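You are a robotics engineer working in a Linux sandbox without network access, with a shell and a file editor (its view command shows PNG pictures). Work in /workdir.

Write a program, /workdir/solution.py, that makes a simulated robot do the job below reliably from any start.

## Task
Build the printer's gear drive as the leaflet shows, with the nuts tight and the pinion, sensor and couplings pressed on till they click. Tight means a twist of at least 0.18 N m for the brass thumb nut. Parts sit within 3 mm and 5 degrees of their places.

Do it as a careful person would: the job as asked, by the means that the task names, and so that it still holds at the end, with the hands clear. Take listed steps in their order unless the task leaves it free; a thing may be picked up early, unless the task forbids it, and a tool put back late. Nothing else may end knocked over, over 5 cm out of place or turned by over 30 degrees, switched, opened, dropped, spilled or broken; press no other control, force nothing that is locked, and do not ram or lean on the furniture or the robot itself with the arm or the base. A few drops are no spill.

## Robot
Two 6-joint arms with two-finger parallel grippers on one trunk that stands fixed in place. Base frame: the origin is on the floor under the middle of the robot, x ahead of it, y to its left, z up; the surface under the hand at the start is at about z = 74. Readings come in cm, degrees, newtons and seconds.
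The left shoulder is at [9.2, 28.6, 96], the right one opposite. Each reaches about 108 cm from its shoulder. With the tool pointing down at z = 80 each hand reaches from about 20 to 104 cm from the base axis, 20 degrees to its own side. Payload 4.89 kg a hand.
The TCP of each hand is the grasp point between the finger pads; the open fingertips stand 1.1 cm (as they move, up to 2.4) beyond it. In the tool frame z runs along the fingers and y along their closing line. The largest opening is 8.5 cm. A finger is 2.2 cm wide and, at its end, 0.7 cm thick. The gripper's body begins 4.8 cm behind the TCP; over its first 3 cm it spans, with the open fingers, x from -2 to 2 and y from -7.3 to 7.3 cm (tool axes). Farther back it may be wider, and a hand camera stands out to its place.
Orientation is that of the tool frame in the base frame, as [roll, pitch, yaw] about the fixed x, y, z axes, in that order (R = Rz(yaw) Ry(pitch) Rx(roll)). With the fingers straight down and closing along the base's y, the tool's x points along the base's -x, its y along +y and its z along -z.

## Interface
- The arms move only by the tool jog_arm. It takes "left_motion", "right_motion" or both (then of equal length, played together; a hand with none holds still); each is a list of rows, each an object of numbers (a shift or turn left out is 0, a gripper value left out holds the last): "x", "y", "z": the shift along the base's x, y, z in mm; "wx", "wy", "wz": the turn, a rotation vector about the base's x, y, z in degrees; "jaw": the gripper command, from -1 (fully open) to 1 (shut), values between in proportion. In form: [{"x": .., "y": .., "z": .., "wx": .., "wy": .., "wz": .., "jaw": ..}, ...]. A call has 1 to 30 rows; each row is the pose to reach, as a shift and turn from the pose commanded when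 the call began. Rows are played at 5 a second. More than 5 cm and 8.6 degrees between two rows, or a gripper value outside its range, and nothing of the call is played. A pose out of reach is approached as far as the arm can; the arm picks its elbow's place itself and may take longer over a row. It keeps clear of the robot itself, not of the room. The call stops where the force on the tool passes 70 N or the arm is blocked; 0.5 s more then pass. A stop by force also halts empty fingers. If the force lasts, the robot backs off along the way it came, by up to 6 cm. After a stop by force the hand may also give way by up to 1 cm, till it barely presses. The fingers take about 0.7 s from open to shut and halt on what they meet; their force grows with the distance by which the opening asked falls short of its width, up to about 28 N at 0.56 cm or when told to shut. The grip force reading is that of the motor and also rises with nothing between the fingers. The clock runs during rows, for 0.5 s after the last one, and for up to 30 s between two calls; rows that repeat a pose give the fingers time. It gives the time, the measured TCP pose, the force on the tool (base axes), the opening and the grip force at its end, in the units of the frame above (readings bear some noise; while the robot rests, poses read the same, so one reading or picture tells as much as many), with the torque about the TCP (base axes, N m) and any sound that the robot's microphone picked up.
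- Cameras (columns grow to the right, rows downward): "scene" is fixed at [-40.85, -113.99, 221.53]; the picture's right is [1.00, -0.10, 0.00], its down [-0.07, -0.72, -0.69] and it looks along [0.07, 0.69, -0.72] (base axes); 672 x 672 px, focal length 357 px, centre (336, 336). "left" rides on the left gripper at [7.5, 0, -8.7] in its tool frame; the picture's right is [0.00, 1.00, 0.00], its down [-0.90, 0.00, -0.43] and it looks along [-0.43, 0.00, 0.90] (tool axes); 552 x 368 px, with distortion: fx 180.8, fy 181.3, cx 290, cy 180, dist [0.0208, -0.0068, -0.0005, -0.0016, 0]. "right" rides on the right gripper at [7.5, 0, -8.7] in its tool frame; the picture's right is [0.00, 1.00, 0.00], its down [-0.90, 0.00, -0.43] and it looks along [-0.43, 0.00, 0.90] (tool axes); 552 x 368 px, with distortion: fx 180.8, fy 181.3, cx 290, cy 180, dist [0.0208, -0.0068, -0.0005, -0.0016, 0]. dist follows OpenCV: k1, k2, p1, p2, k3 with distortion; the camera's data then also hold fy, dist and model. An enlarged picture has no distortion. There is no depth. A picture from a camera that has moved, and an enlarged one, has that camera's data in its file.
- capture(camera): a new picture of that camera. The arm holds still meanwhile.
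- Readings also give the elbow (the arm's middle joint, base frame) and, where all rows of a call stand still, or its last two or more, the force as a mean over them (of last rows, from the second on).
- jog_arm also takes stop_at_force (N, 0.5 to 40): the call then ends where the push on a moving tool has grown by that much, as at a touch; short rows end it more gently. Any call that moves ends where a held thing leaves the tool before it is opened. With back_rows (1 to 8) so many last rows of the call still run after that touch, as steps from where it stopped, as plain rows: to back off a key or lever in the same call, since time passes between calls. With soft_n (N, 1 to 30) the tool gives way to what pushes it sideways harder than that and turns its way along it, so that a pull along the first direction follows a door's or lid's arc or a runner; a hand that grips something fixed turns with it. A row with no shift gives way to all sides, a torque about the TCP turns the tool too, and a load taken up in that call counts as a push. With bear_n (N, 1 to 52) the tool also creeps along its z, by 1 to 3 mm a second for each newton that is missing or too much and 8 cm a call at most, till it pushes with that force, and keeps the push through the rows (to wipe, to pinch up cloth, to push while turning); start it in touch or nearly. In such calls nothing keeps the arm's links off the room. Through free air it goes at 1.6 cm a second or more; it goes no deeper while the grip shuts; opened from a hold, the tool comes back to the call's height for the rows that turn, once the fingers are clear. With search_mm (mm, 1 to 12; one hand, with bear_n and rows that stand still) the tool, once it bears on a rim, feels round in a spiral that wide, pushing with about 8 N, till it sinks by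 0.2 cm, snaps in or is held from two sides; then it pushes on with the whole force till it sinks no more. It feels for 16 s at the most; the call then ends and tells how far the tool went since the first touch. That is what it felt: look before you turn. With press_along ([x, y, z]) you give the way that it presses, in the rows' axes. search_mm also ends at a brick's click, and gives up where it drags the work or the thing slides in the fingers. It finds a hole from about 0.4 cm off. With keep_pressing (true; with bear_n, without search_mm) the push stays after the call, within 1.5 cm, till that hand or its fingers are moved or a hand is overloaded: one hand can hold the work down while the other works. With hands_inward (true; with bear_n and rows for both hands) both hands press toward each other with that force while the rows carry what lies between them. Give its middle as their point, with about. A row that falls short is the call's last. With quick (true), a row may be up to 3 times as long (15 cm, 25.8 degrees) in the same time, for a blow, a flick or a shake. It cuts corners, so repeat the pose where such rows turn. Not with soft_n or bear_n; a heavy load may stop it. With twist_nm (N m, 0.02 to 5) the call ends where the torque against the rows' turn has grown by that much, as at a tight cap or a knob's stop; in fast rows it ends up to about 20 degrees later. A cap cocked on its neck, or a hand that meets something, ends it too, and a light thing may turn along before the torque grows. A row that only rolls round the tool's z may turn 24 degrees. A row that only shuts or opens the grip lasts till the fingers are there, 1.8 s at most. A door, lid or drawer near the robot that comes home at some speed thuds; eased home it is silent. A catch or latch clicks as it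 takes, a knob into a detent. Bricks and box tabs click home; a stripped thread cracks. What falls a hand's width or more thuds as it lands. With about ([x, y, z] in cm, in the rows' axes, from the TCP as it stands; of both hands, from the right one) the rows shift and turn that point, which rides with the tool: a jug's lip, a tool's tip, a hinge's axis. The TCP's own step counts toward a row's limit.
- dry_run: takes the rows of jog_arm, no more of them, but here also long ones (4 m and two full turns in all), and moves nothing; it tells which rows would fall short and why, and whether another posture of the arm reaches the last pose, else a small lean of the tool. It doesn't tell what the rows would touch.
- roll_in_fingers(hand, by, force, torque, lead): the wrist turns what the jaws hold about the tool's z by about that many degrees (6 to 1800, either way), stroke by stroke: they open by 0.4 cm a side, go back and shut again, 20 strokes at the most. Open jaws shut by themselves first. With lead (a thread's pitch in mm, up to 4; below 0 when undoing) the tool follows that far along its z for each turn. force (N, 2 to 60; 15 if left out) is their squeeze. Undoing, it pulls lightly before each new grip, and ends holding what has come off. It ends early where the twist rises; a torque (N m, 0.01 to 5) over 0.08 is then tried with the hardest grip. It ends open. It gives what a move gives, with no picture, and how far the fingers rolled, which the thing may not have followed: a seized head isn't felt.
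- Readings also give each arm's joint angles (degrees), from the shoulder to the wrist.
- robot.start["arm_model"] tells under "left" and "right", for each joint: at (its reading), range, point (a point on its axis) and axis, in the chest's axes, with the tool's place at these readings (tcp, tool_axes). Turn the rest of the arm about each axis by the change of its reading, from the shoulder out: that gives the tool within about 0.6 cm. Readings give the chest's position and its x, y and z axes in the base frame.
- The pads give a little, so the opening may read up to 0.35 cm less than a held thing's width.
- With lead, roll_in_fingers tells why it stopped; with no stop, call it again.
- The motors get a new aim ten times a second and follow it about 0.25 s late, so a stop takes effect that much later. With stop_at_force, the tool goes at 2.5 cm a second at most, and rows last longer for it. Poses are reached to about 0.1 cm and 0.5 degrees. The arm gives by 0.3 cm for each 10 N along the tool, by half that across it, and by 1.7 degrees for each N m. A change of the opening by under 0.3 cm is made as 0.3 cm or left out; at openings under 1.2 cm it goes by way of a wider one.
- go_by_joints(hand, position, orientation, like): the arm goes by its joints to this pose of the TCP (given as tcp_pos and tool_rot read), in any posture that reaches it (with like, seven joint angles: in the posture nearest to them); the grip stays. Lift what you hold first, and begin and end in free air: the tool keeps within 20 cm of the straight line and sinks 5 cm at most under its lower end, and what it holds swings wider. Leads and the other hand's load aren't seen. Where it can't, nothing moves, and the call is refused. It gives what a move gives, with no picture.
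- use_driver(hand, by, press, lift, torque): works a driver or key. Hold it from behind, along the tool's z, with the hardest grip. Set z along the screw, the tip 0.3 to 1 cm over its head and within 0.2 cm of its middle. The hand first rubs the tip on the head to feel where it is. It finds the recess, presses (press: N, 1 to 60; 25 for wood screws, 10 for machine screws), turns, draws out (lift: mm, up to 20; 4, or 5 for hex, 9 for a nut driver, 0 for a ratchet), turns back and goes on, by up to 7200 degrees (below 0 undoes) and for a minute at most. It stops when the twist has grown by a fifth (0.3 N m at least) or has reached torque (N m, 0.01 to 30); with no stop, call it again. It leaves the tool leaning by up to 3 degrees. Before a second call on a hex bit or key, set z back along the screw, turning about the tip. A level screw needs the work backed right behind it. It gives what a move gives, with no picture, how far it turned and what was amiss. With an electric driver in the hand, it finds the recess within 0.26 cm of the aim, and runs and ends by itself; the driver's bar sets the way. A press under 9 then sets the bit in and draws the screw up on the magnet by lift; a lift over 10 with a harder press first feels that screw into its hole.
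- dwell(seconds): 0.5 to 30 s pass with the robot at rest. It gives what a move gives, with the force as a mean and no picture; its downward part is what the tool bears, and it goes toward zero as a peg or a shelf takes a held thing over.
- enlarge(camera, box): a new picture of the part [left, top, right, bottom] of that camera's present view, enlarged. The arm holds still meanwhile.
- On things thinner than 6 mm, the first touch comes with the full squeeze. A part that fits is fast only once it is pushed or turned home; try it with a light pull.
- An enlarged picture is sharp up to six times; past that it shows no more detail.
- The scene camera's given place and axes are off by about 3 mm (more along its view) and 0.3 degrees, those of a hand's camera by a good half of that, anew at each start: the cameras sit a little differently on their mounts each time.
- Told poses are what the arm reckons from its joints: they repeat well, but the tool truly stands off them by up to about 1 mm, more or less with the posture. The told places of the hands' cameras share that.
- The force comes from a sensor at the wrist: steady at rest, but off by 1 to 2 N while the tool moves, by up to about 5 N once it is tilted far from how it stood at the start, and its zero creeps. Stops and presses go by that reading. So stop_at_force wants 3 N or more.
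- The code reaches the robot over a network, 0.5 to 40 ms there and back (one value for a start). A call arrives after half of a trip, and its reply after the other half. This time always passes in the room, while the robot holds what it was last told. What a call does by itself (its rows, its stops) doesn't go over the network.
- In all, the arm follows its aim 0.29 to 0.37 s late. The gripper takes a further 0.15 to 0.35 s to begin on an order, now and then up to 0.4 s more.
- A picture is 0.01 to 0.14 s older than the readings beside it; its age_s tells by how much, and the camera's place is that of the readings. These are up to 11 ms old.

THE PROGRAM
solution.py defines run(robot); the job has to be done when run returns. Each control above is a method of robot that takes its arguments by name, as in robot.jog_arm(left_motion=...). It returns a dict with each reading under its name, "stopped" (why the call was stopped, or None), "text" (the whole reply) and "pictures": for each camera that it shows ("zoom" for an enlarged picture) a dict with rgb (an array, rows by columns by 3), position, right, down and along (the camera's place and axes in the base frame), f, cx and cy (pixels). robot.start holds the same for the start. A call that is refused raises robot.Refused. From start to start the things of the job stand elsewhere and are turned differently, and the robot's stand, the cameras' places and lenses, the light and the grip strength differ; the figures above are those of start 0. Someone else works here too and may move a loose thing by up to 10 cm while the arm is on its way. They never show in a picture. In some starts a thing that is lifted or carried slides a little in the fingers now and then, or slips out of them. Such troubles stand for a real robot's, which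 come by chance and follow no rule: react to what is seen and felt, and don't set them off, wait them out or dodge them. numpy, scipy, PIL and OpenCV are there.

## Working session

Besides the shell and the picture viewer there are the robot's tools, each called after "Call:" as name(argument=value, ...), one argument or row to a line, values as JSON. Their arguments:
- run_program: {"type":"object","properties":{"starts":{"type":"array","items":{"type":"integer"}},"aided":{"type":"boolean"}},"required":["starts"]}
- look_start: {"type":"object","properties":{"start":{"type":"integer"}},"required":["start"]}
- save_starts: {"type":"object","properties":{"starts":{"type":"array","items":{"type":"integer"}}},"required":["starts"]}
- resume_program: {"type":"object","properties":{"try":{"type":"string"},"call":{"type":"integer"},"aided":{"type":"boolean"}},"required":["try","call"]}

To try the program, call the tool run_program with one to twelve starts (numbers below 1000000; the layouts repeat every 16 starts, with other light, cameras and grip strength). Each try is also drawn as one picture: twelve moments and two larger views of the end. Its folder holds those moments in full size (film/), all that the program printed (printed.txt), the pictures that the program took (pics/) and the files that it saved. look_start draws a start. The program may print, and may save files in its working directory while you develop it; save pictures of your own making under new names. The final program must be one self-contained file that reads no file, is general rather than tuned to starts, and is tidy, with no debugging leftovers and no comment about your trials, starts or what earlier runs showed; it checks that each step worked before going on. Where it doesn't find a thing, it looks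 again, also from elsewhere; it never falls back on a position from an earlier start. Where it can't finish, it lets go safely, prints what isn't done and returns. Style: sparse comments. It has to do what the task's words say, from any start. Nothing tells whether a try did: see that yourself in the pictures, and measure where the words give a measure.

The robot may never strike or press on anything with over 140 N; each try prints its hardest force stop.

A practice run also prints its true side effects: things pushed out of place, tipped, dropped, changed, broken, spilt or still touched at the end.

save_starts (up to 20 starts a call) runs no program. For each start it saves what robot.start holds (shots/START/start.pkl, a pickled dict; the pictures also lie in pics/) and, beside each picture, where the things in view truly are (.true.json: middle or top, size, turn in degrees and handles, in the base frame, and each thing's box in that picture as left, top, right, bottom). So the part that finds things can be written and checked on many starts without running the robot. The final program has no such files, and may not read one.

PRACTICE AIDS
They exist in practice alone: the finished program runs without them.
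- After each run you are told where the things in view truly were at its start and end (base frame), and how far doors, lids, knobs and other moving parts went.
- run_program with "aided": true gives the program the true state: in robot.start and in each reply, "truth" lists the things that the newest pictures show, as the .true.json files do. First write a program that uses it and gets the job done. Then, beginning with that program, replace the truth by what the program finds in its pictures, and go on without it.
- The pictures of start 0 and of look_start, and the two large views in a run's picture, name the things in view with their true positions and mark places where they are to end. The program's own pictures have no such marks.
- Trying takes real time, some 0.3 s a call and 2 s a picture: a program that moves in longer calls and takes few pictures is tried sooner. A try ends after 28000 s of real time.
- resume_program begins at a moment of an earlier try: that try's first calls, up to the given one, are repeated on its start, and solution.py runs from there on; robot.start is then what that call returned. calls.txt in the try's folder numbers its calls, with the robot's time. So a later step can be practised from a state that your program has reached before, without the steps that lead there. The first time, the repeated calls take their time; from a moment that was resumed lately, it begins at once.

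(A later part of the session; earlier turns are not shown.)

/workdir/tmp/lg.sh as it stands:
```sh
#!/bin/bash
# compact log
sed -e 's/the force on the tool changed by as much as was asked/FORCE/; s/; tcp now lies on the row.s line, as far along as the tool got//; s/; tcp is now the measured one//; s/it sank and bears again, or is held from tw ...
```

Call:
run_program(
  starts=[62,63,64,65,66,67,68,69,70,71,72,73],
)

```text
start 62: the program ran to its end; ended at 344 s after 128 calls; force stops 0; side effects: none; picture: runs/019_start62/film.png
truly, at the start (base frame, cm): main gear middle [81.4, 23.2, 75.9], turned -90.0 degrees; bridge gear middle [75.0, 33.9, 75.9], turned 12.0 degrees; step gear middle [88.5, 9.9, 75.9], turned 177.0 degrees; drum gear middle [73.0, 14.4, 75.9], turned -90.0 degrees; idler gear middle [78.9, 14.8, 75.9], turned 88.0 degrees; reduction gear middle [93.5, 25.2, 75.9], turned 144.0 degrees; relay gear middle [89.9, 16.0, 76.0], turned 9.0 degrees; fuser gear middle [99.0, 7.5, 75.3], turned -164.0 degrees; clutch gear middle [70.2, 24.7, 75.9], turned 0.0 degrees; gear cover middle [89.0, -33.3, 76.5], turned 94.0 degrees; spacer sleeve middle [77.9, -35.9, 76.0], turned 114.0 degrees; spacer sleeve middle [79.2, -23.5, 76.0], turned -11.0 degrees; spacer sleeve middle [76.1, -32.5, 76.0], turned 114.0 degrees; brass thumb nut middle [71.6, -25.0, 75.3], turned -90.0 degrees; brass thumb nut middle [71.6, -30.8, 75.3], turned -90.0 degrees; brass thumb nut middle [63.7, -36.8, 74.7], turned -98.0 degrees
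truly, at the end (base frame, cm): main gear middle [81.4, 23.2, 75.9], turned -90.0 degrees; bridge gear middle [75.0, 33.9, 75.9], turned 12.0 degrees; step gear middle [88.5, 9.9, 75.9], turned 177.0 degrees; drum gear middle [73.0, 14.4, 75.9], turned -90.0 degrees; idler gear middle [78.9, 14.8, 75.9], turned 88.0 degrees; reduction gear middle [93.5, 25.2, 75.9], turned 144.0 degrees; relay gear middle [89.9, 16.0, 76.0], turned 9.0 degrees; fuser gear middle [99.0, 7.5, 75.3], turned -164.0 degrees; clutch gear middle [70.2, 24.7, 75.9], turned 0.0 degrees; gear cover middle [89.0, -33.3, 76.5], turned 94.0 degrees; spacer sleeve middle [77.9, -35.9, 76.0], turned 114.0 degrees; spacer sleeve middle [79.2, -23.5, 76.0], turned -11.0 degrees; spacer sleeve middle [76.1, -32.5, 76.0], turned 114.0 degrees; brass thumb nut middle [71.6, -25.0, 75.3], turned -90.0 degrees; brass thumb nut middle [71.6, -30.8, 75.3], turned -90.0 degrees; brass thumb nut middle [63.7, -36.8, 74.7], turned -98.0 degrees
sensor for tab: it slipped out of the fingers
sensor for tab: it can't be gripped as it lies
sensor for tab: it can't be gripped as it lies
sensor for tab: it can't be gripped as it lies
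sensor for tab: it can't be gripped as it lies
sensor for tab: it can't be gripped as it lies
Stopped: the sensor couldn't be fitted. Not done: sensor (tab), pinion (pinion), idler (idler), main (main), drum (drum), step (step), bridge (bridge), reduction (reduction), clutch (clutch), fuser (fuser), relay (relay), sleeve (left stud), sleeve (back stud), sleeve (front stud), cover (studs), nut (left stud), nut (back stud), nut (front stud), coupling (fuser), coupling (drum)

start 63: the program ran to its end; ended at 2299 s after 759 calls; force stops 0; side effects: none; picture: runs/019_start63/film.png
truly, at the start (base frame, cm): main gear middle [81.4, 28.2, 75.9], turned -90.0 degrees; bridge gear middle [72.1, 33.8, 75.9], turned 15.0 degrees; step gear middle [87.6, 17.3, 75.9], turned -159.0 degrees; drum gear middle [73.0, 19.4, 75.9], turned -90.0 degrees; idler gear middle [94.7, 39.9, 75.8], turned -120.0 degrees; reduction gear middle [94.5, 28.0, 75.8], turned -168.0 degrees; relay gear middle [68.1, 42.1, 75.3], turned 76.0 degrees; fuser gear middle [84.9, 41.4, 75.9], turned 155.0 degrees; clutch gear middle [70.6, 28.1, 75.9], turned -163.0 degrees; gear cover middle [87.4, -30.8, 76.5], turned -90.0 degrees; spacer sleeve middle [85.1, -16.4, 75.4], turned -169.0 degrees; spacer sleeve middle [78.8, -28.5, 76.0], turned 14.0 degrees; spacer sleeve middle [79.0, -42.5, 76.0], turned -70.0 degrees; brass thumb nut middle [71.6, -20.0, 75.3], turned -90.0 degrees; brass thumb nut middle [71.6, -25.8, 75.3], turned -90.0 degrees; brass thumb nut middle [57.3, -32.8, 74.7], turned -141.0 degrees
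truly, at the end (base frame, cm): main gear middle [80.5, -3.3, 78.3], turned -139.0 degrees; bridge gear middle [79.2, -6.2, 78.3], turned -76.0 degrees; step gear middle [82.1, -8.3, 78.3], turned -173.0 degrees; drum gear middle [85.6, -5.4, 78.3], turned -102.0 degrees; idler gear middle [78.5, 1.3, 78.3], turned -163.0 degrees; reduction gear middle [82.5, 2.8, 78.3], turned -175.0 degrees; relay gear middle [81.1, 5.6, 78.3], turned 4.0 degrees; fuser gear middle [84.6, 6.2, 78.3], turned 56.0 degrees; clutch gear middle [77.8, 6.5, 78.3], turned 146.0 degrees; gear cover middle [81.8, -1.3, 80.9], turned -90.0 degrees; spacer sleeve middle [86.2, -11.5, 78.4], turned -99.0 degrees; spacer sleeve middle [77.4, -11.5, 78.4], turned -49.0 degrees; spacer sleeve middle [81.8, 9.3, 78.4], turned -168.0 degrees; brass thumb nut middle [81.9, 9.3, 80.8], turned -105.0 degrees; brass thumb nut middle [86.2, -11.5, 80.8], turned -120.0 degrees; brass thumb nut middle [77.4, -11.5, 80.8], turned -137.0 degrees
step for step: it isn't where it was seen
clutch for clutch: it slipped out of the fingers
fuser for fuser: it slipped out of the fingers
relay for relay: it slipped out of the fingers
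sleeve for left stud: it slipped out of the fingers
sleeve for left stud: it isn't where it was seen
sleeve for left stud: it can't be gripped as it lies
sleeve for left stud: it can't be gripped as it lies
sleeve for back stud: it slipped out of the fingers
sleeve for back stud: it isn't where it was seen
sleeve for front stud: it isn't where it was seen
sleeve for front stud: it isn't where it was seen
sleeve for front stud: it slipped out of the fingers
cover for studs: it slipped out of the fingers
nut for left stud: it slipped out of the fingers
nut for back stud: it slipped out of the fingers
nut for front stud: it slipped out of the fingers
coupling for fuser: it slipped out of the fingers
coupling for drum: it slipped out of the fingers

start 64: the program ran to its end; ended at 1854 s after 646 calls; force stops 0; side effects: none; picture: runs/019_start64/film.png
truly, at the start (base frame, cm): main gear middle [80.0, 35.3, 75.9], turned 99.0 degrees; bridge gear middle [71.4, 44.9, 75.9], turned -163.0 degrees; step gear middle [82.3, 25.7, 75.9], turned 82.0 degrees; drum gear middle [73.0, 29.4, 75.9], turned -90.0 degrees; idler gear middle [69.8, 53.0, 75.6], turned 83.0 degrees; reduction gear middle [90.1, 42.0, 75.9], turned -93.0 degrees; relay gear middle [91.3, 51.3, 75.9], turned 54.0 degrees; fuser gear middle [84.7, 44.9, 75.9], turned 8.0 degrees; clutch gear middle [73.0, 38.2, 75.9], turned -90.0 degrees; gear cover middle [87.4, -20.8, 76.5], turned -90.0 degrees; spacer sleeve middle [76.7, -28.4, 76.0], turned 38.0 degrees; spacer sleeve middle [77.5, -11.8, 76.0], turned 71.0 degrees; spacer sleeve middle [75.2, -20.8, 76.0], turned -127.0 degrees; brass thumb nut middle [71.6, -10.0, 75.3], turned -90.0 degrees; brass thumb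 nut middle [51.7, -11.7, 74.7], turned 169.0 degrees; brass thumb nut middle [57.7, -24.2, 74.7], turned 70.0 degrees
truly, at the end (base frame, cm): main gear middle [80.6, 6.6, 78.3], turned 84.0 degrees; bridge gear middle [79.2, 3.7, 78.3], turned 131.0 degrees; step gear middle [82.1, 1.7, 78.3], turned 84.0 degrees; drum gear middle [85.6, 4.6, 78.3], turned -87.0 degrees; idler gear middle [78.5, 11.3, 78.3], turned -8.0 degrees; reduction gear middle [82.6, 12.7, 78.3], turned -80.0 degrees; relay gear middle [81.2, 15.6, 78.3], turned -40.0 degrees; fuser gear middle [84.6, 16.2, 78.3], turned -35.0 degrees; clutch gear middle [77.9, 16.5, 78.3], turned -88.0 degrees; gear cover middle [81.9, 8.6, 80.9], turned -90.0 degrees; spacer sleeve middle [86.2, -1.5, 78.4], turned 23.0 degrees; spacer sleeve middle [77.5, -1.5, 78.4], turned 152.0 degrees; spacer sleeve middle [82.0, 19.3, 78.4], turned -7.0 degrees; brass thumb nut middle [86.2, -1.5, 80.8], turned -127.0 degrees; brass thumb nut middle [82.0, 19.3, 80.8], turned 170.0 degrees; brass thumb nut middle [77.4, -1.5, 80.8], turned 57.0 degrees
sensor for tab: it isn't where it was seen
fuser for fuser: it isn't where it was seen
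sleeve for left stud: it slipped out of the fingers
sleeve for back stud: it slipped out of the fingers
sleeve for front stud: it slipped out of the fingers
cover for studs: it slipped out of the fingers
nut for left stud: it slipped out of the fingers
nut for back stud: it slipped out of the fingers
nut for front stud: it slipped out of the fingers
coupling for fuser: it slipped out of the fingers
coupling for drum: it slipped out of the fingers

start 65: the program ran to its end; ended at 1655 s after 532 calls; force stops 0; side effects: none; picture: runs/019_start65/film.png
truly, at the start (base frame, cm): main gear middle [77.9, 23.7, 75.9], turned -62.0 degrees; bridge gear middle [69.3, 32.7, 75.9], turned -118.0 degrees; step gear middle [92.6, 13.8, 75.9], turned -110.0 degrees; drum gear middle [73.0, 14.4, 75.9], turned -90.0 degrees; idler gear middle [76.2, 34.7, 75.9], turned -177.0 degrees; reduction gear middle [90.6, 29.0, 75.9], turned 64.0 degrees; relay gear middle [81.4, 14.4, 75.9], turned -90.0 degrees; fuser gear middle [81.7, 37.4, 75.3], turned 7.0 degrees; clutch gear middle [71.5, 25.5, 75.9], turned 127.0 degrees; gear cover middle [89.1, -39.5, 76.5], turned -91.0 degrees; spacer sleeve middle [76.1, -39.6, 76.0], turned -68.0 degrees; spacer sleeve middle [73.1, -44.8, 76.0], turned 152.0 degrees; spacer sleeve middle [78.2, -29.6, 76.0], turned 108.0 degrees; brass thumb nut middle [71.6, -25.0, 75.3], turned -90.0 degrees; brass thumb nut middle [71.6, -30.8, 75.3], turned -90.0 degrees; brass thumb nut middle [61.4, -36.4, 74.7], turned 119.0 degrees
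truly, at the end (base frame, cm): main gear middle [80.5, -8.4, 78.3], turned -77.0 degrees; bridge gear middle [79.1, -11.3, 78.3], turned -179.0 degrees; step gear middle [82.1, -13.3, 78.3], turned -141.0 degrees; drum gear middle [85.6, -10.3, 78.3], turned -58.0 degrees; idler gear middle [78.5, -3.7, 78.3], turned 109.0 degrees; reduction gear middle [82.4, -2.3, 78.3], turned 5.0 degrees; relay gear middle [81.1, 0.6, 78.3], turned -136.0 degrees; fuser gear middle [84.5, 1.2, 78.3], turned 9.0 degrees; clutch gear middle [77.8, 1.5, 78.3], turned 127.0 degrees; gear cover middle [81.8, -6.2, 80.9], turned -90.0 degrees; spacer sleeve middle [86.3, -16.4, 78.4], turned -67.0 degrees; spacer sleeve middle [81.8, 4.3, 78.4], turned 173.0 degrees; spacer sleeve middle [77.5, -16.5, 78.4], turned 173.0 degrees; brass thumb nut middle [81.8, 4.3, 80.8], turned -42.0 degrees; brass thumb nut middle [86.3, -16.5, 80.8], turned -83.0 degrees; brass thumb nut middle [82.5, -18.9, 74.7], turned 162.0 degrees
sleeve for left stud: it slipped out of the fingers
sleeve for back stud: it slipped out of the fingers
sleeve for front stud: it slipped out of the fingers
cover for studs: it slipped out of the fingers
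nut for left stud: it slipped out of the fingers
nut for back stud: it slipped out of the fingers
nut for front stud: the place can't be reached
nut for front stud: the place can't be reached
nut for front stud: the place can't be reached
nut for front stud: the place can't be reached
nut for front stud: the place can't be reached
nut for front stud: the place can't be reached
Stopped: the nut couldn't be fitted. Not done: nut (front stud), coupling (fuser), coupling (drum)

start 66: the program ran to its end; ended at 2387 s after 783 calls; force stops 0; side effects: none; picture: runs/019_start66/film.png
truly, at the start (base frame, cm): main gear middle [89.2, 22.2, 75.9], turned -172.0 degrees; bridge gear middle [74.3, 36.6, 76.0], turned -74.0 degrees; step gear middle [89.7, 15.8, 75.9], turned -179.0 degrees; drum gear middle [73.0, 19.4, 75.9], turned -90.0 degrees; idler gear middle [84.1, 30.8, 75.9], turned -52.0 degrees; reduction gear middle [94.6, 30.2, 75.8], turned 70.0 degrees; relay gear middle [81.2, 16.4, 75.9], turned -52.0 degrees; fuser gear middle [82.0, 22.9, 75.9], turned -24.0 degrees; clutch gear middle [75.0, 28.5, 75.9], turned 28.0 degrees; gear cover middle [93.3, -35.6, 76.3], turned 4.0 degrees; spacer sleeve middle [88.4, -16.1, 74.6], turned 179.0 degrees; spacer sleeve middle [78.6, -21.3, 76.0], turned 63.0 degrees; spacer sleeve middle [87.8, -22.9, 76.0], turned -132.0 degrees; brass thumb nut middle [71.6, -21.0, 75.3], turned -89.0 degrees; brass thumb nut middle [71.7, -26.8, 75.3], turned -89.0 degrees; brass thumb nut middle [59.4, -37.6, 74.7], turned 18.0 degrees
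truly, at the end (base frame, cm): main gear middle [80.3, -3.3, 78.3], turned 139.0 degrees; bridge gear middle [78.9, -6.2, 78.3], turned -162.0 degrees; step gear middle [81.8, -8.3, 78.3], turned 135.0 degrees; drum gear middle [85.4, -5.4, 78.3], turned -118.0 degrees; idler gear middle [78.4, 1.3, 78.3], turned -71.0 degrees; reduction gear middle [82.4, 2.7, 78.3], turned 71.0 degrees; relay gear middle [81.0, 5.6, 78.3], turned -121.0 degrees; fuser gear middle [84.5, 6.2, 78.3], turned -26.0 degrees; clutch gear middle [77.8, 6.5, 78.3], turned 52.0 degrees; gear cover middle [81.6, -1.3, 80.9], turned -91.0 degrees; spacer sleeve middle [77.1, -11.4, 78.4], turned 140.0 degrees; spacer sleeve middle [85.9, -11.5, 78.4], turned 108.0 degrees; spacer sleeve middle [81.8, 9.3, 78.4], turned -36.0 degrees; brass thumb nut middle [77.1, -11.4, 80.8], turned -101.0 degrees; brass thumb nut middle [85.9, -11.6, 80.8], turned -89.0 degrees; brass thumb nut middle [81.8, 9.3, 80.8], turned 38.0 degrees
sensor for tab: it slipped out of the fingers
pinion for pinion: it slipped out of the fingers
pinion for pinion: it isn't where it was seen
idler for idler: it slipped out of the fingers
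main for main: it isn't where it was seen
main for main: it slipped out of the fingers
main for main: it isn't where it was seen
drum for drum: it slipped out of the fingers
step for step: it slipped out of the fingers
bridge for bridge: it slipped out of the fingers
reduction for reduction: it slipped out of the fingers
clutch for clutch: it slipped out of the fingers
fuser for fuser: it slipped out of the fingers
relay for relay: it slipped out of the fingers
sleeve for left stud: it slipped out of the fingers
sleeve for back stud: it slipped out of the fingers
sleeve for front stud: it slipped out of the fingers
nut for front stud: the grip missed
nut for front stud: it isn't where it was seen

start 67: the program ran to its end; ended at 1451 s after 445 calls; force stops 0; side effects: none; picture: runs/019_start67/film.png
truly, at the start (base frame, cm): main gear middle [81.4, 30.9, 75.9], turned 108.0 degrees; bridge gear middle [69.5, 38.1, 75.9], turned 42.0 degrees; step gear middle [83.1, 21.4, 75.9], turned 1.0 degrees; drum gear middle [73.0, 19.4, 75.9], turned -90.0 degrees; idler gear middle [93.2, 39.6, 75.9], turned 67.0 degrees; reduction gear middle [92.8, 21.5, 75.9], turned 74.0 degrees; relay gear middle [79.2, 37.2, 76.0], turned -180.0 degrees; fuser gear middle [91.7, 11.2, 75.3], turned -161.0 degrees; clutch gear middle [69.7, 29.9, 75.9], turned 149.0 degrees; gear cover middle [87.4, -30.8, 76.5], turned -90.0 degrees; spacer sleeve middle [74.3, -30.7, 76.0], turned -98.0 degrees; spacer sleeve middle [79.0, -29.8, 76.0], turned 104.0 degrees; spacer sleeve middle [76.2, -16.5, 75.4], turned -70.0 degrees; brass thumb nut middle [71.6, -20.0, 75.3], turned -90.0 degrees; brass thumb nut middle [71.6, -25.8, 75.3], turned -90.0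 degrees; brass thumb nut middle [51.6, -29.8, 74.7], turned 8.0 degrees
truly, at the end (base frame, cm): main gear middle [79.9, -3.5, 78.3], turned 80.0 degrees; bridge gear middle [78.6, -6.4, 78.3], turned -48.0 degrees; step gear middle [81.6, -8.4, 78.3], turned -47.0 degrees; drum gear middle [85.0, -5.4, 78.3], turned -91.0 degrees; idler gear middle [77.8, 1.1, 78.3], turned -37.0 degrees; reduction gear middle [81.8, 2.6, 78.3], turned 29.0 degrees; relay gear middle [80.3, 5.5, 78.3], turned 133.0 degrees; fuser gear middle [83.8, 6.1, 78.3], turned -108.0 degrees; clutch gear middle [77.1, 6.3, 78.3], turned 120.0 degrees; gear cover middle [81.2, -1.5, 80.9], turned -89.0 degrees; spacer sleeve middle [81.0, 9.2, 78.4], turned -38.0 degrees; spacer sleeve middle [85.8, -11.5, 78.4], turned 106.0 degrees; spacer sleeve middle [77.0, -11.7, 78.4], turned -98.0 degrees; brass thumb nut middle [77.0, -11.7, 80.8], turned -88.0 degrees; brass thumb nut middle [81.0, 9.2, 80.8], turned -97.0 degrees; brass thumb nut middle [85.8, -11.5, 80.8], turned -4.0 degrees
main for main: it isn't where it was seen

start 68: the program ran to its end; ended at 767 s after 330 calls; force stops 0; side effects: none; picture: runs/019_start68/film.png
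truly, at the start (base frame, cm): main gear middle [81.4, 33.2, 75.9], turned -90.0 degrees; bridge gear middle [70.5, 41.3, 75.9], turned 93.0 degrees; step gear middle [90.6, 26.8, 75.9], turned 69.0 degrees; drum gear middle [73.0, 24.4, 75.9], turned -90.0 degrees; idler gear middle [87.6, 39.4, 75.9], turned 118.0 degrees; reduction gear middle [89.8, 33.2, 75.9], turned -90.0 degrees; relay gear middle [78.6, 44.2, 75.9], turned 176.0 degrees; fuser gear middle [90.9, 46.4, 75.9], turned -1.0 degrees; clutch gear middle [74.7, 33.5, 75.9], turned 83.0 degrees; gear cover middle [88.5, -25.8, 76.5], turned 99.0 degrees; spacer sleeve middle [75.3, -16.6, 76.0], turned -54.0 degrees; spacer sleeve middle [77.7, -41.5, 74.6], turned -175.0 degrees; spacer sleeve middle [76.3, -21.4, 76.0], turned -59.0 degrees; brass thumb nut middle [71.6, -15.0, 75.3], turned -90.0 degrees; brass thumb nut middle [71.6, -20.8, 75.3], turned -90.0 degrees; brass thumb nut middle [60.6, -22.0, 74.7], turned -83.0 degrees
truly, at the end (base frame, cm): main gear middle [80.6, 1.7, 78.3], turned -85.0 degrees; bridge gear middle [79.2, -1.3, 78.3], turned 17.0 degrees; step gear middle [82.1, -3.3, 78.3], turned 99.0 degrees; drum gear middle [85.7, -0.4, 78.3], turned -85.0 degrees; idler gear middle [78.6, 6.2, 78.3], turned 11.0 degrees; reduction gear middle [82.5, 7.7, 78.3], turned -150.0 degrees; relay gear middle [81.2, 10.6, 78.3], turned 145.0 degrees; fuser gear middle [84.6, 11.2, 78.3], turned -62.0 degrees; clutch gear middle [77.9, 11.5, 78.3], turned 83.0 degrees; gear cover middle [88.5, -25.8, 76.5], turned 99.0 degrees; spacer sleeve middle [81.9, 14.3, 78.4], turned 37.0 degrees; spacer sleeve middle [77.7, -41.5, 74.6], turned -175.0 degrees; spacer sleeve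 middle [86.3, -6.5, 78.4], turned -52.0 degrees; brass thumb nut middle [71.6, -15.0, 75.3], turned -90.0 degrees; brass thumb nut middle [71.6, -20.8, 75.3], turned -90.0 degrees; brass thumb nut middle [60.6, -22.0, 74.7], turned -83.0 degrees
sleeve for front stud: it isn't where it was seen
sleeve for front stud: it isn't where it was seen
sleeve for front stud: it isn't where it was seen
sleeve for front stud: it isn't where it was seen
sleeve for front stud: it isn't where it was seen
sleeve for front stud: it isn't where it was seen
Stopped: the sleeve couldn't be fitted. Not done: sleeve (front stud), cover (studs), nut (left stud), nut (back stud), nut (front stud), coupling (fuser), coupling (drum)

start 69: the program ran to its end; ended at 1623 s after 527 calls; force stops 0; side effects: none; picture: runs/019_start69/film.png
truly, at the start (base frame, cm): main gear middle [78.6, 29.4, 75.9], turned -8.0 degrees; bridge gear middle [70.0, 39.6, 75.9], turned -139.0 degrees; step gear middle [91.0, 14.8, 75.9], turned -176.0 degrees; drum gear middle [73.0, 19.4, 75.9], turned -90.0 degrees; idler gear middle [90.7, 34.1, 75.9], turned -176.0 degrees; reduction gear middle [89.8, 28.2, 75.9], turned -90.0 degrees; relay gear middle [81.8, 22.6, 75.9], turned 33.0 degrees; fuser gear middle [83.4, 38.8, 75.9], turned -52.0 degrees; clutch gear middle [71.2, 25.0, 75.9], turned 174.0 degrees; gear cover middle [87.4, -30.8, 76.5], turned -90.0 degrees; spacer sleeve middle [73.2, -30.2, 76.0], turned 127.0 degrees; spacer sleeve middle [81.3, -15.0, 74.6], turned -6.0 degrees; spacer sleeve middle [78.1, -46.9, 74.6], turned 177.0 degrees; brass thumb nut middle [71.6, -20.0, 75.3], turned -90.0 degrees; brass thumb nut middle [71.6, -25.8, 75.3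], turned -90.0 degrees; brass thumb nut middle [64.1, -33.9, 74.7], turned 5.0 degrees
truly, at the end (base frame, cm): main gear middle [80.4, -3.3, 78.3], turned -52.0 degrees; bridge gear middle [79.0, -6.3, 78.3], turned 130.0 degrees; step gear middle [82.0, -8.3, 78.3], turned 125.0 degrees; drum gear middle [85.5, -5.3, 78.3], turned -101.0 degrees; idler gear middle [78.4, 1.3, 78.3], turned 80.0 degrees; reduction gear middle [82.3, 2.7, 78.3], turned -150.0 degrees; relay gear middle [81.0, 5.6, 78.3], turned -10.0 degrees; fuser gear middle [84.4, 6.2, 78.3], turned -83.0 degrees; clutch gear middle [77.7, 6.5, 78.3], turned 144.0 degrees; gear cover middle [81.6, -1.3, 80.9], turned -90.0 degrees; spacer sleeve middle [81.7, 9.4, 78.4], turned 170.0 degrees; spacer sleeve middle [77.3, -11.5, 78.4], turned -8.0 degrees; spacer sleeve middle [86.1, -11.5, 78.4], turned -140.0 degrees; brass thumb nut middle [77.3, -11.5, 80.8], turned -91.0 degrees; brass thumb nut middle [81.7, 9.3, 80.8], turned -99.0 degrees; brass thumb nut middle [86.1, -11.5, 80.8], turned -10.0 degrees
sleeve for back stud: it isn't where it was seen

start 70: the program ran to its end; ended at 1574 s after 457 calls; force stops 0; side effects: none; picture: runs/019_start70/film.png
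truly, at the start (base frame, cm): main gear middle [81.8, 39.3, 75.9], turned -51.0 degrees; bridge gear middle [72.3, 37.9, 75.9], turned -173.0 degrees; step gear middle [89.8, 47.4, 75.8], turned -150.0 degrees; drum gear middle [93.2, 25.6, 75.9], turned -1.0 degrees; idler gear middle [93.6, 39.8, 75.9], turned 28.0 degrees; reduction gear middle [71.4, 47.7, 75.7], turned -101.0 degrees; relay gear middle [81.4, 24.4, 75.9], turned -90.0 degrees; fuser gear middle [78.3, 46.6, 75.9], turned 104.0 degrees; clutch gear middle [71.9, 30.7, 75.9], turned -139.0 degrees; gear cover middle [87.4, -25.8, 76.5], turned -90.0 degrees; spacer sleeve middle [76.2, -18.7, 76.0], turned -5.0 degrees; spacer sleeve middle [75.7, -25.8, 76.0], turned 166.0 degrees; brass thumb nut middle [71.6, -15.0, 75.3], turned -90.0 degrees; brass thumb nut middle [60.1, -19.0, 74.7], turned -129.0 degrees; brass thumb nut middle [58.0, -29.3, 74.7], turned -76.0 degrees; drive coupling middle [63.7, -30.9, 74.7], turned 102.0 degrees
truly, at the end (base frame, cm): main gear middle [80.5, 1.6, 78.3], turned -51.0 degrees; bridge gear middle [79.2, -1.3, 78.3], turned -128.0 degrees; step gear middle [82.1, -3.4, 78.3], turned -148.0 degrees; drum gear middle [85.6, -0.4, 78.3], turned -44.0 degrees; idler gear middle [78.5, 6.3, 78.3], turned -81.0 degrees; reduction gear middle [82.5, 7.7, 78.3], turned -130.0 degrees; relay gear middle [81.2, 10.6, 78.3], turned -104.0 degrees; fuser gear middle [84.6, 11.2, 78.3], turned 91.0 degrees; clutch gear middle [77.9, 11.5, 78.3], turned -128.0 degrees; gear cover middle [81.8, 3.7, 80.9], turned -91.0 degrees; spacer sleeve middle [86.2, -6.6, 78.4], turned 34.0 degrees; spacer sleeve middle [81.9, 14.3, 78.4], turned -142.0 degrees; spacer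 sleeve middle [77.4, -6.5, 78.4], turned -10.0 degrees; brass thumb nut middle [77.4, -6.5, 80.8], turned -72.0 degrees; brass thumb nut middle [86.2, -6.5, 80.8], turned -144.0 degrees; brass thumb nut middle [81.9, 14.3, 80.8], turned -64.0 degrees
coupling for drum: it slipped out of the fingers
coupling for drum: it isn't where it was seen
coupling for drum: it isn't where it was seen
coupling for drum: it isn't where it was seen
coupling for drum: it isn't where it was seen
coupling for drum: it isn't where it was seen
Stopped: the coupling couldn't be fitted. Not done: coupling (drum)

start 71: the program ran to its end; ended at 1494 s after 468 calls; force stops 0; side effects: none; picture: runs/019_start71/film.png
truly, at the start (base frame, cm): main gear middle [80.5, 36.3, 75.9], turned 17.0 degrees; bridge gear middle [69.4, 44.1, 75.9], turned 150.0 degrees; step gear middle [80.5, 26.8, 75.9], turned 57.0 degrees; drum gear middle [73.0, 24.4, 75.9], turned -90.0 degrees; idler gear middle [80.2, 47.9, 75.7], turned -88.0 degrees; reduction gear middle [93.0, 38.1, 75.9], turned -115.0 degrees; relay gear middle [93.2, 47.5, 75.3], turned 176.0 degrees; fuser gear middle [90.0, 30.6, 75.9], turned 65.0 degrees; clutch gear middle [73.3, 35.3, 75.9], turned -11.0 degrees; gear cover middle [93.9, -29.9, 76.3], turned -3.0 degrees; spacer sleeve middle [78.8, -24.9, 76.0], turned -167.0 degrees; spacer sleeve middle [87.0, -20.8, 76.0], turned -73.0 degrees; spacer sleeve middle [78.4, -11.6, 75.4], turned -158.0 degrees; brass thumb nut middle [78.3, -35.4, 75.3], turned -178.0 degrees; brass thumb nut middle [71.6, -20.8, 75.3], turned -90.0 degrees; brass thumb nut middle [51.6, -33.4, 74.7], turned 34.0 degrees
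truly, at the end (base frame, cm): main gear middle [80.5, 1.6, 78.3], turned 11.0 degrees; bridge gear middle [79.1, -1.2, 78.3], turned -178.0 degrees; step gear middle [82.1, -3.3, 78.3], turned 56.0 degrees; drum gear middle [85.6, -0.4, 78.3], turned -87.0 degrees; idler gear middle [78.4, 6.3, 78.3], turned -170.0 degrees; reduction gear middle [82.4, 7.7, 78.3], turned -174.0 degrees; relay gear middle [81.1, 10.6, 78.3], turned 85.0 degrees; fuser gear middle [84.5, 11.2, 78.3], turned 8.0 degrees; clutch gear middle [77.8, 11.5, 78.3], turned -10.0 degrees; gear cover middle [81.8, 3.7, 80.9], turned -90.0 degrees; spacer sleeve middle [81.8, 14.3, 78.4], turned -95.0 degrees; spacer sleeve middle [86.2, -6.5, 78.4], turned -28.0 degrees; spacer sleeve middle [77.4, -6.5, 78.4], turned -112.0 degrees; brass thumb nut middle [77.4, -6.5, 80.8], turned -164.0 degrees; brass thumb nut middle [86.2, -6.5, 80.8], turned -103.0 degrees; brass thumb nut middle [81.8, 14.3, 80.8], turned 64.0 degrees
nut for front stud: it slipped out of the fingers

start 72: the program ran to its end; ended at 1382 s after 434 calls; force stops 0; side effects: none; picture: runs/019_start72/film.png
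truly, at the start (base frame, cm): main gear middle [80.6, 27.8, 75.9], turned -142.0 degrees; bridge gear middle [71.3, 35.8, 75.9], turned 44.0 degrees; step gear middle [83.9, 11.8, 75.9], turned -173.0 degrees; drum gear middle [74.3, 15.3, 75.9], turned -88.0 degrees; idler gear middle [84.5, 37.6, 75.9], turned 76.0 degrees; reduction gear middle [93.5, 36.0, 75.9], turned 159.0 degrees; relay gear middle [82.4, 18.3, 75.9], turned 74.0 degrees; clutch gear middle [67.5, 26.1, 75.3], turned -74.0 degrees; gear cover middle [87.4, -35.8, 76.5], turned -90.0 degrees; spacer sleeve middle [73.0, -30.6, 76.0], turned -79.0 degrees; spacer sleeve middle [77.9, -26.9, 76.0], turned 48.0 degrees; spacer sleeve middle [77.2, -34.2, 76.0], turned -90.0 degrees; brass thumb nut middle [75.8, -21.4, 74.8], turned -171.0 degrees; brass thumb nut middle [59.3, -31.7, 74.7], turned 0.0 degrees; brass thumb nut middle [68.0, -47.9, 75.0], turned 162.0 degrees; drive coupling middle [64.5, -36.2, 74.7], turned -106.0 degrees
truly, at the end (base frame, cm): main gear middle [80.3, -8.3, 78.3], turned -157.0 degrees; bridge gear middle [78.9, -11.2, 78.3], turned -14.0 degrees; step gear middle [81.8, -13.3, 78.3], turned 128.0 degrees; drum gear middle [85.4, -10.4, 78.3], turned -57.0 degrees; idler gear middle [78.4, -3.7, 78.3], turned 12.0 degrees; reduction gear middle [82.3, -2.3, 78.3], turned 175.0 degrees; relay gear middle [81.0, 0.6, 78.3], turned 15.0 degrees; fuser gear middle [84.5, 1.2, 78.3], turned 50.0 degrees; clutch gear middle [77.7, 1.6, 78.3], turned -56.0 degrees; gear cover middle [81.7, -6.2, 80.9], turned -91.0 degrees; spacer sleeve middle [77.1, -16.4, 78.4], turned -21.0 degrees; spacer sleeve middle [81.8, 4.3, 78.4], turned 108.0 degrees; spacer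 sleeve middle [85.9, -16.5, 78.4], turned -97.0 degrees; brass thumb nut middle [85.9, -16.5, 80.8], turned 97.0 degrees; brass thumb nut middle [81.8, 4.3, 80.8], turned -20.0 degrees; brass thumb nut middle [77.1, -16.4, 80.8], turned 140.0 degrees

start 73: the program ran to its end; ended at 1538 s after 463 calls; force stops 0; side effects: none; picture: runs/019_start73/film.png
truly, at the start (base frame, cm): main gear middle [83.2, 37.4, 75.8], turned -85.0 degrees; bridge gear middle [72.6, 36.2, 75.9], turned 3.0 degrees; step gear middle [89.1, 16.6, 75.9], turned -2.0 degrees; drum gear middle [73.0, 14.4, 75.9], turned -90.0 degrees; idler gear middle [92.5, 32.8, 75.9], turned -25.0 degrees; reduction gear middle [92.4, 26.2, 75.9], turned -104.0 degrees; relay gear middle [79.8, 15.4, 76.0], turned 80.0 degrees; fuser gear middle [85.4, 29.3, 75.9], turned -27.0 degrees; clutch gear middle [71.5, 21.9, 75.9], turned 5.0 degrees; gear cover middle [87.4, -35.8, 76.5], turned -90.0 degrees; spacer sleeve middle [85.0, -19.7, 74.6], turned -178.0 degrees; spacer sleeve middle [74.1, -32.8, 76.0], turned 175.0 degrees; spacer sleeve middle [79.1, -30.8, 76.0], turned 156.0 degrees; brass thumb nut middle [78.5, -26.7, 75.3], turned 73.0 degrees; brass thumb nut middle [70.0, -31.4, 75.3], turned -16.0 degrees; brass thumb nut middle [56.6, -36.9, 74.7], turned 28.0 degrees
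truly, at the end (base frame, cm): main gear middle [80.0, -8.4, 78.3], turned -100.0 degrees; bridge gear middle [78.7, -11.3, 78.3], turned -55.0 degrees; step gear middle [81.7, -13.3, 78.3], turned -56.0 degrees; drum gear middle [85.2, -10.3, 78.3], turned -56.0 degrees; idler gear middle [78.0, -3.8, 78.3], turned -128.0 degrees; reduction gear middle [81.9, -2.3, 78.3], turned -166.0 degrees; relay gear middle [80.6, 0.6, 78.3], turned 68.0 degrees; fuser gear middle [84.0, 1.2, 78.3], turned 5.0 degrees; clutch gear middle [77.3, 1.4, 78.3], turned 7.0 degrees; gear cover middle [81.3, -6.2, 80.9], turned -89.0 degrees; spacer sleeve middle [77.1, -16.5, 78.4], turned 176.0 degrees; spacer sleeve middle [81.2, 4.3, 78.4], turned -125.0 degrees; spacer sleeve middle [85.9, -16.4, 78.4], turned 158.0 degrees; brass thumb nut middle [81.3, 4.3, 80.8], turned 133.0 degrees; brass thumb nut middle [77.0, -16.5, 80.8], turned -45.0 degrees; brass thumb nut middle [85.8, -16.5, 80.8], turned 14.0 degrees
```

```bash
cd /workdir; for s in 68 70; do echo "#### $s"; tmp/lg.sh 019_start$s | tail -45 | cut -c1-190; done
```

```text
#### 68
[291 623s] verified sleeve 0.72 absent [('sleeve', 0.27)]
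[291 623s] == sleeve front stud
[291 623s] plan ('right', 'stand', 'cost 9.24 w 1.4 tilt 30 lean 60 tip [0.27, 0.0, 1.19]')
[293 627s] examine 1 sleeve [77.71, -41.53, 74.7] tilt 90 sc 0.73
[293 627s] plan ('right', 'stand', 'cost 7.87 w 1.4 tilt 60 lean 150 tip [0.33, 0.0, 1.83]')
[295 631s] examine 2 GONE sleeve [77.71, -41.53, 74.7] tilt 90 sc 0.73
[295 631s] !! pick it isn't where it was seen
[297 641s] frame [81.84, 3.67] -0.31 sc 0.79
[297 641s] review []
[297 641s] found sleeve [93.03, -25.05, 77.17] tilt 39 sc 0.47 missing 0
[297 641s] plan ('right', 'seat', 'cost 1.13 w 1.4 tilt 39 lean 0 tip [0.0, 0.0, 1.4]')
[299 648s] examine 1 GONE sleeve [93.03, -25.05, 77.17] tilt 39 sc 0.47
[299 648s] !! pick it isn't where it was seen
[301 656s] frame [81.86, 3.66] -0.31 sc 0.80
[301 656s] review []
[303 665s] found sleeve [94.83, -34.72, 77.32] tilt 69 sc 0.50 missing 0
[303 665s] plan ('right', 'seat', 'cost 4.55 w 1.4 tilt 58 lean 13 tip [-0.6, 0.0, 1.28]')
[305 670s] examine 1 sleeve [95.17, -35.04, 78.74] tilt 85 sc 0.63
[305 670s] plan ('right', 'stand', 'cost 6.99 w 1.4 tilt 29 lean 60 tip [-0.44, 0.0, 1.82]')
[307 676s] examine 2 GONE sleeve [95.17, -35.04, 78.74] tilt 85 sc 0.63
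[307 676s] !! pick it isn't where it was seen
[309 687s] frame [81.86, 3.68] -0.43 sc 0.79
[309 687s] review []
[313 700s] found sleeve [95.01, -35.56, 76.83] tilt 80 sc 0.59 missing 0
[313 700s] plan ('right', 'stand', 'cost 7.40 w 1.4 tilt 20 lean 60 tip [-0.46, 0.0, 2.16]')
[315 706s] examine 1 sleeve [95.19, -35.16, 78.21] tilt 93 sc 0.63
[315 706s] plan ('right', 'stand', 'cost 7.01 w 1.4 tilt 50 lean 45 tip [-0.35, 0.0, 1.77]')
[317 713s] examine 2 GONE sleeve [95.19, -35.16, 78.21] tilt 93 sc 0.63
[317 713s] !! pick it isn't where it was seen
[319 721s] frame [81.85, 3.62] -0.33 sc 0.78
[319 721s] review []
[319 721s] found sleeve [93.89, -27.16, 75.48] tilt 37 sc 0.45 missing 0
[319 721s] plan ('right', 'seat', 'cost 3.54 w 1.4 tilt 37 lean 0 tip [0.9, 0.0, 2.3]')
[321 728s] examine 1 GONE sleeve [93.89, -27.16, 75.48] tilt 37 sc 0.45
[321 728s] !! pick it isn't where it was seen
[323 736s] frame [81.83, 3.64] -0.34 sc 0.79
[323 736s] review []
[325 745s] found sleeve [95.07, -35.04, 76.51] tilt 73 sc 0.58 missing 0
[325 745s] plan ('right', 'stand', 'cost 7.73 w 1.4 tilt 15 lean 60 tip [-0.35, 0.0, 2.57]')
[327 752s] examine 1 sleeve [95.21, -35.12, 77.93] tilt 86 sc 0.61
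[327 752s] plan ('right', 'stand', 'cost 7.22 w 1.4 tilt 45 lean 45 tip [-0.35, 0.0, 1.77]')
[329 757s] examine 2 GONE sleeve [95.21, -35.12, 77.93] tilt 86 sc 0.61
[329 757s] !! pick it isn't where it was seen
[329 757s] !! mount the sleeve couldn't be fitted
[330 767s] end cpu 165 MB 207
#### 70
[416 1402s] released [2.77, 7.47, 3.12] tilt 0
[418 1404s] frame [81.83, 3.7] -0.26 sc 0.66
[418 1404s] verified coupling 0.88 absent [('coupling', 0.17)]
[418 1404s] == coupling drum
[418 1404s] plan ('right', 'seat', 'cost 1.58 w 1.8 tilt 0 lean 0 tip [0.0, 0.0, 0.4]')
[420 1407s] examine 1 coupling [61.15, -24.26, 74.85] tilt 0 sc 0.96
[420 1407s] plan ('right', 'seat', 'cost 1.43 w 1.8 tilt 0 lean 0 tip [0.0, 0.0, 0.3]')
[422 1410s] examine 2 coupling [61.16, -24.25, 74.85] tilt 0 sc 0.87
[422 1410s] plan ('right', 'seat', 'cost 1.44 w 1.8 tilt 0 lean 0 tip [0.0, 0.0, 0.3]')
[424 1414s] right {'stop_at_force': 6} [61.17, -24.18, 76.76] F [-0.2, 0.8, 0.7] Tz 0.03 w 2.75 
[426 1418s] right {'stop_at_force': 10} [61.17, -24.19, 80.72] F [-0.3, 1.0, 0.5] Tz 0.0 w 1.76 
[427 1421s] right {} [70.42, -15.17, 86.33] F [0.4, 1.3, -0.1] Tz 0.01 w 0.0 heard: thud | the held thing left the tool
[427 1421s] !! travel it slipped out of the fingers
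[429 1423s] frame [81.81, 3.68] -0.19 sc 0.64
[429 1423s] review ['coupling [77.44, 17.82, 75.09] tilt 72 sc 0.46']
[429 1423s] found coupling [77.44, 17.82, 75.09] tilt 72 sc 0.46 missing 0
[429 1423s] plan ('left', 'lay', 'cost 12.71 w 1.4 tilt 21 lean 90 tip [0.1, -0.0, 0.7]')
[432 1438s] examine 1 GONE coupling [77.44, 17.82, 75.09] tilt 72 sc 0.46
[432 1438s] !! pick it isn't where it was seen
[435 1447s] frame [81.86, 3.69] -0.22 sc 0.66
[435 1447s] review ['coupling [77.64, 17.19, 76.04] tilt 56 sc 0.47']
[435 1447s] found coupling [77.64, 17.19, 76.04] tilt 56 sc 0.47 missing 0
[435 1447s] plan ('left', 'lay', 'cost 14.01 w 1.4 tilt 36 lean 90 tip [-0.3, 0.0, 0.7]')
[438 1477s] examine 1 GONE coupling [77.64, 17.19, 76.04] tilt 56 sc 0.47
[438 1477s] !! pick it isn't where it was seen
[441 1487s] frame [81.84, 3.7] -0.24 sc 0.65
[441 1487s] review ['coupling [77.65, 17.79, 75.17] tilt 68 sc 0.50']
[441 1487s] found coupling [77.65, 17.79, 75.17] tilt 68 sc 0.50 missing 0
[441 1487s] plan ('left', 'lay', 'cost 13.59 w 1.4 tilt 23 lean 90 tip [-0.3, 0.0, 0.7]')
[444 1504s] examine 1 GONE coupling [77.65, 17.79, 75.17] tilt 68 sc 0.50
[444 1504s] !! pick it isn't where it was seen
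[447 1515s] frame [81.83, 3.67] -0.18 sc 0.65
[447 1515s] review ['coupling [77.54, 17.75, 75.2] tilt 58 sc 0.47']
[447 1515s] found coupling [77.54, 17.75, 75.2] tilt 58 sc 0.47 missing 0
[447 1515s] plan None
[450 1541s] examine 1 GONE coupling [77.54, 17.75, 75.2] tilt 58 sc 0.47
[450 1541s] !! pick it isn't where it was seen
[453 1552s] frame [81.85, 3.68] -0.21 sc 0.65
[453 1552s] review ['coupling [77.89, 17.79, 75.17] tilt 67 sc 0.49']
[453 1552s] found coupling [77.89, 17.79, 75.17] tilt 67 sc 0.49 missing 0
[453 1552s] plan ('left', 'lay', 'cost 13.90 w 1.4 tilt 31 lean 90 tip [-0.3, 0.0, 0.7]')
[456 1569s] examine 1 GONE coupling [77.89, 17.79, 75.17] tilt 67 sc 0.49
[456 1569s] !! pick it isn't where it was seen
[456 1569s] !! mount the coupling couldn't be fitted
[457 1574s] end cpu 187 MB 207
```

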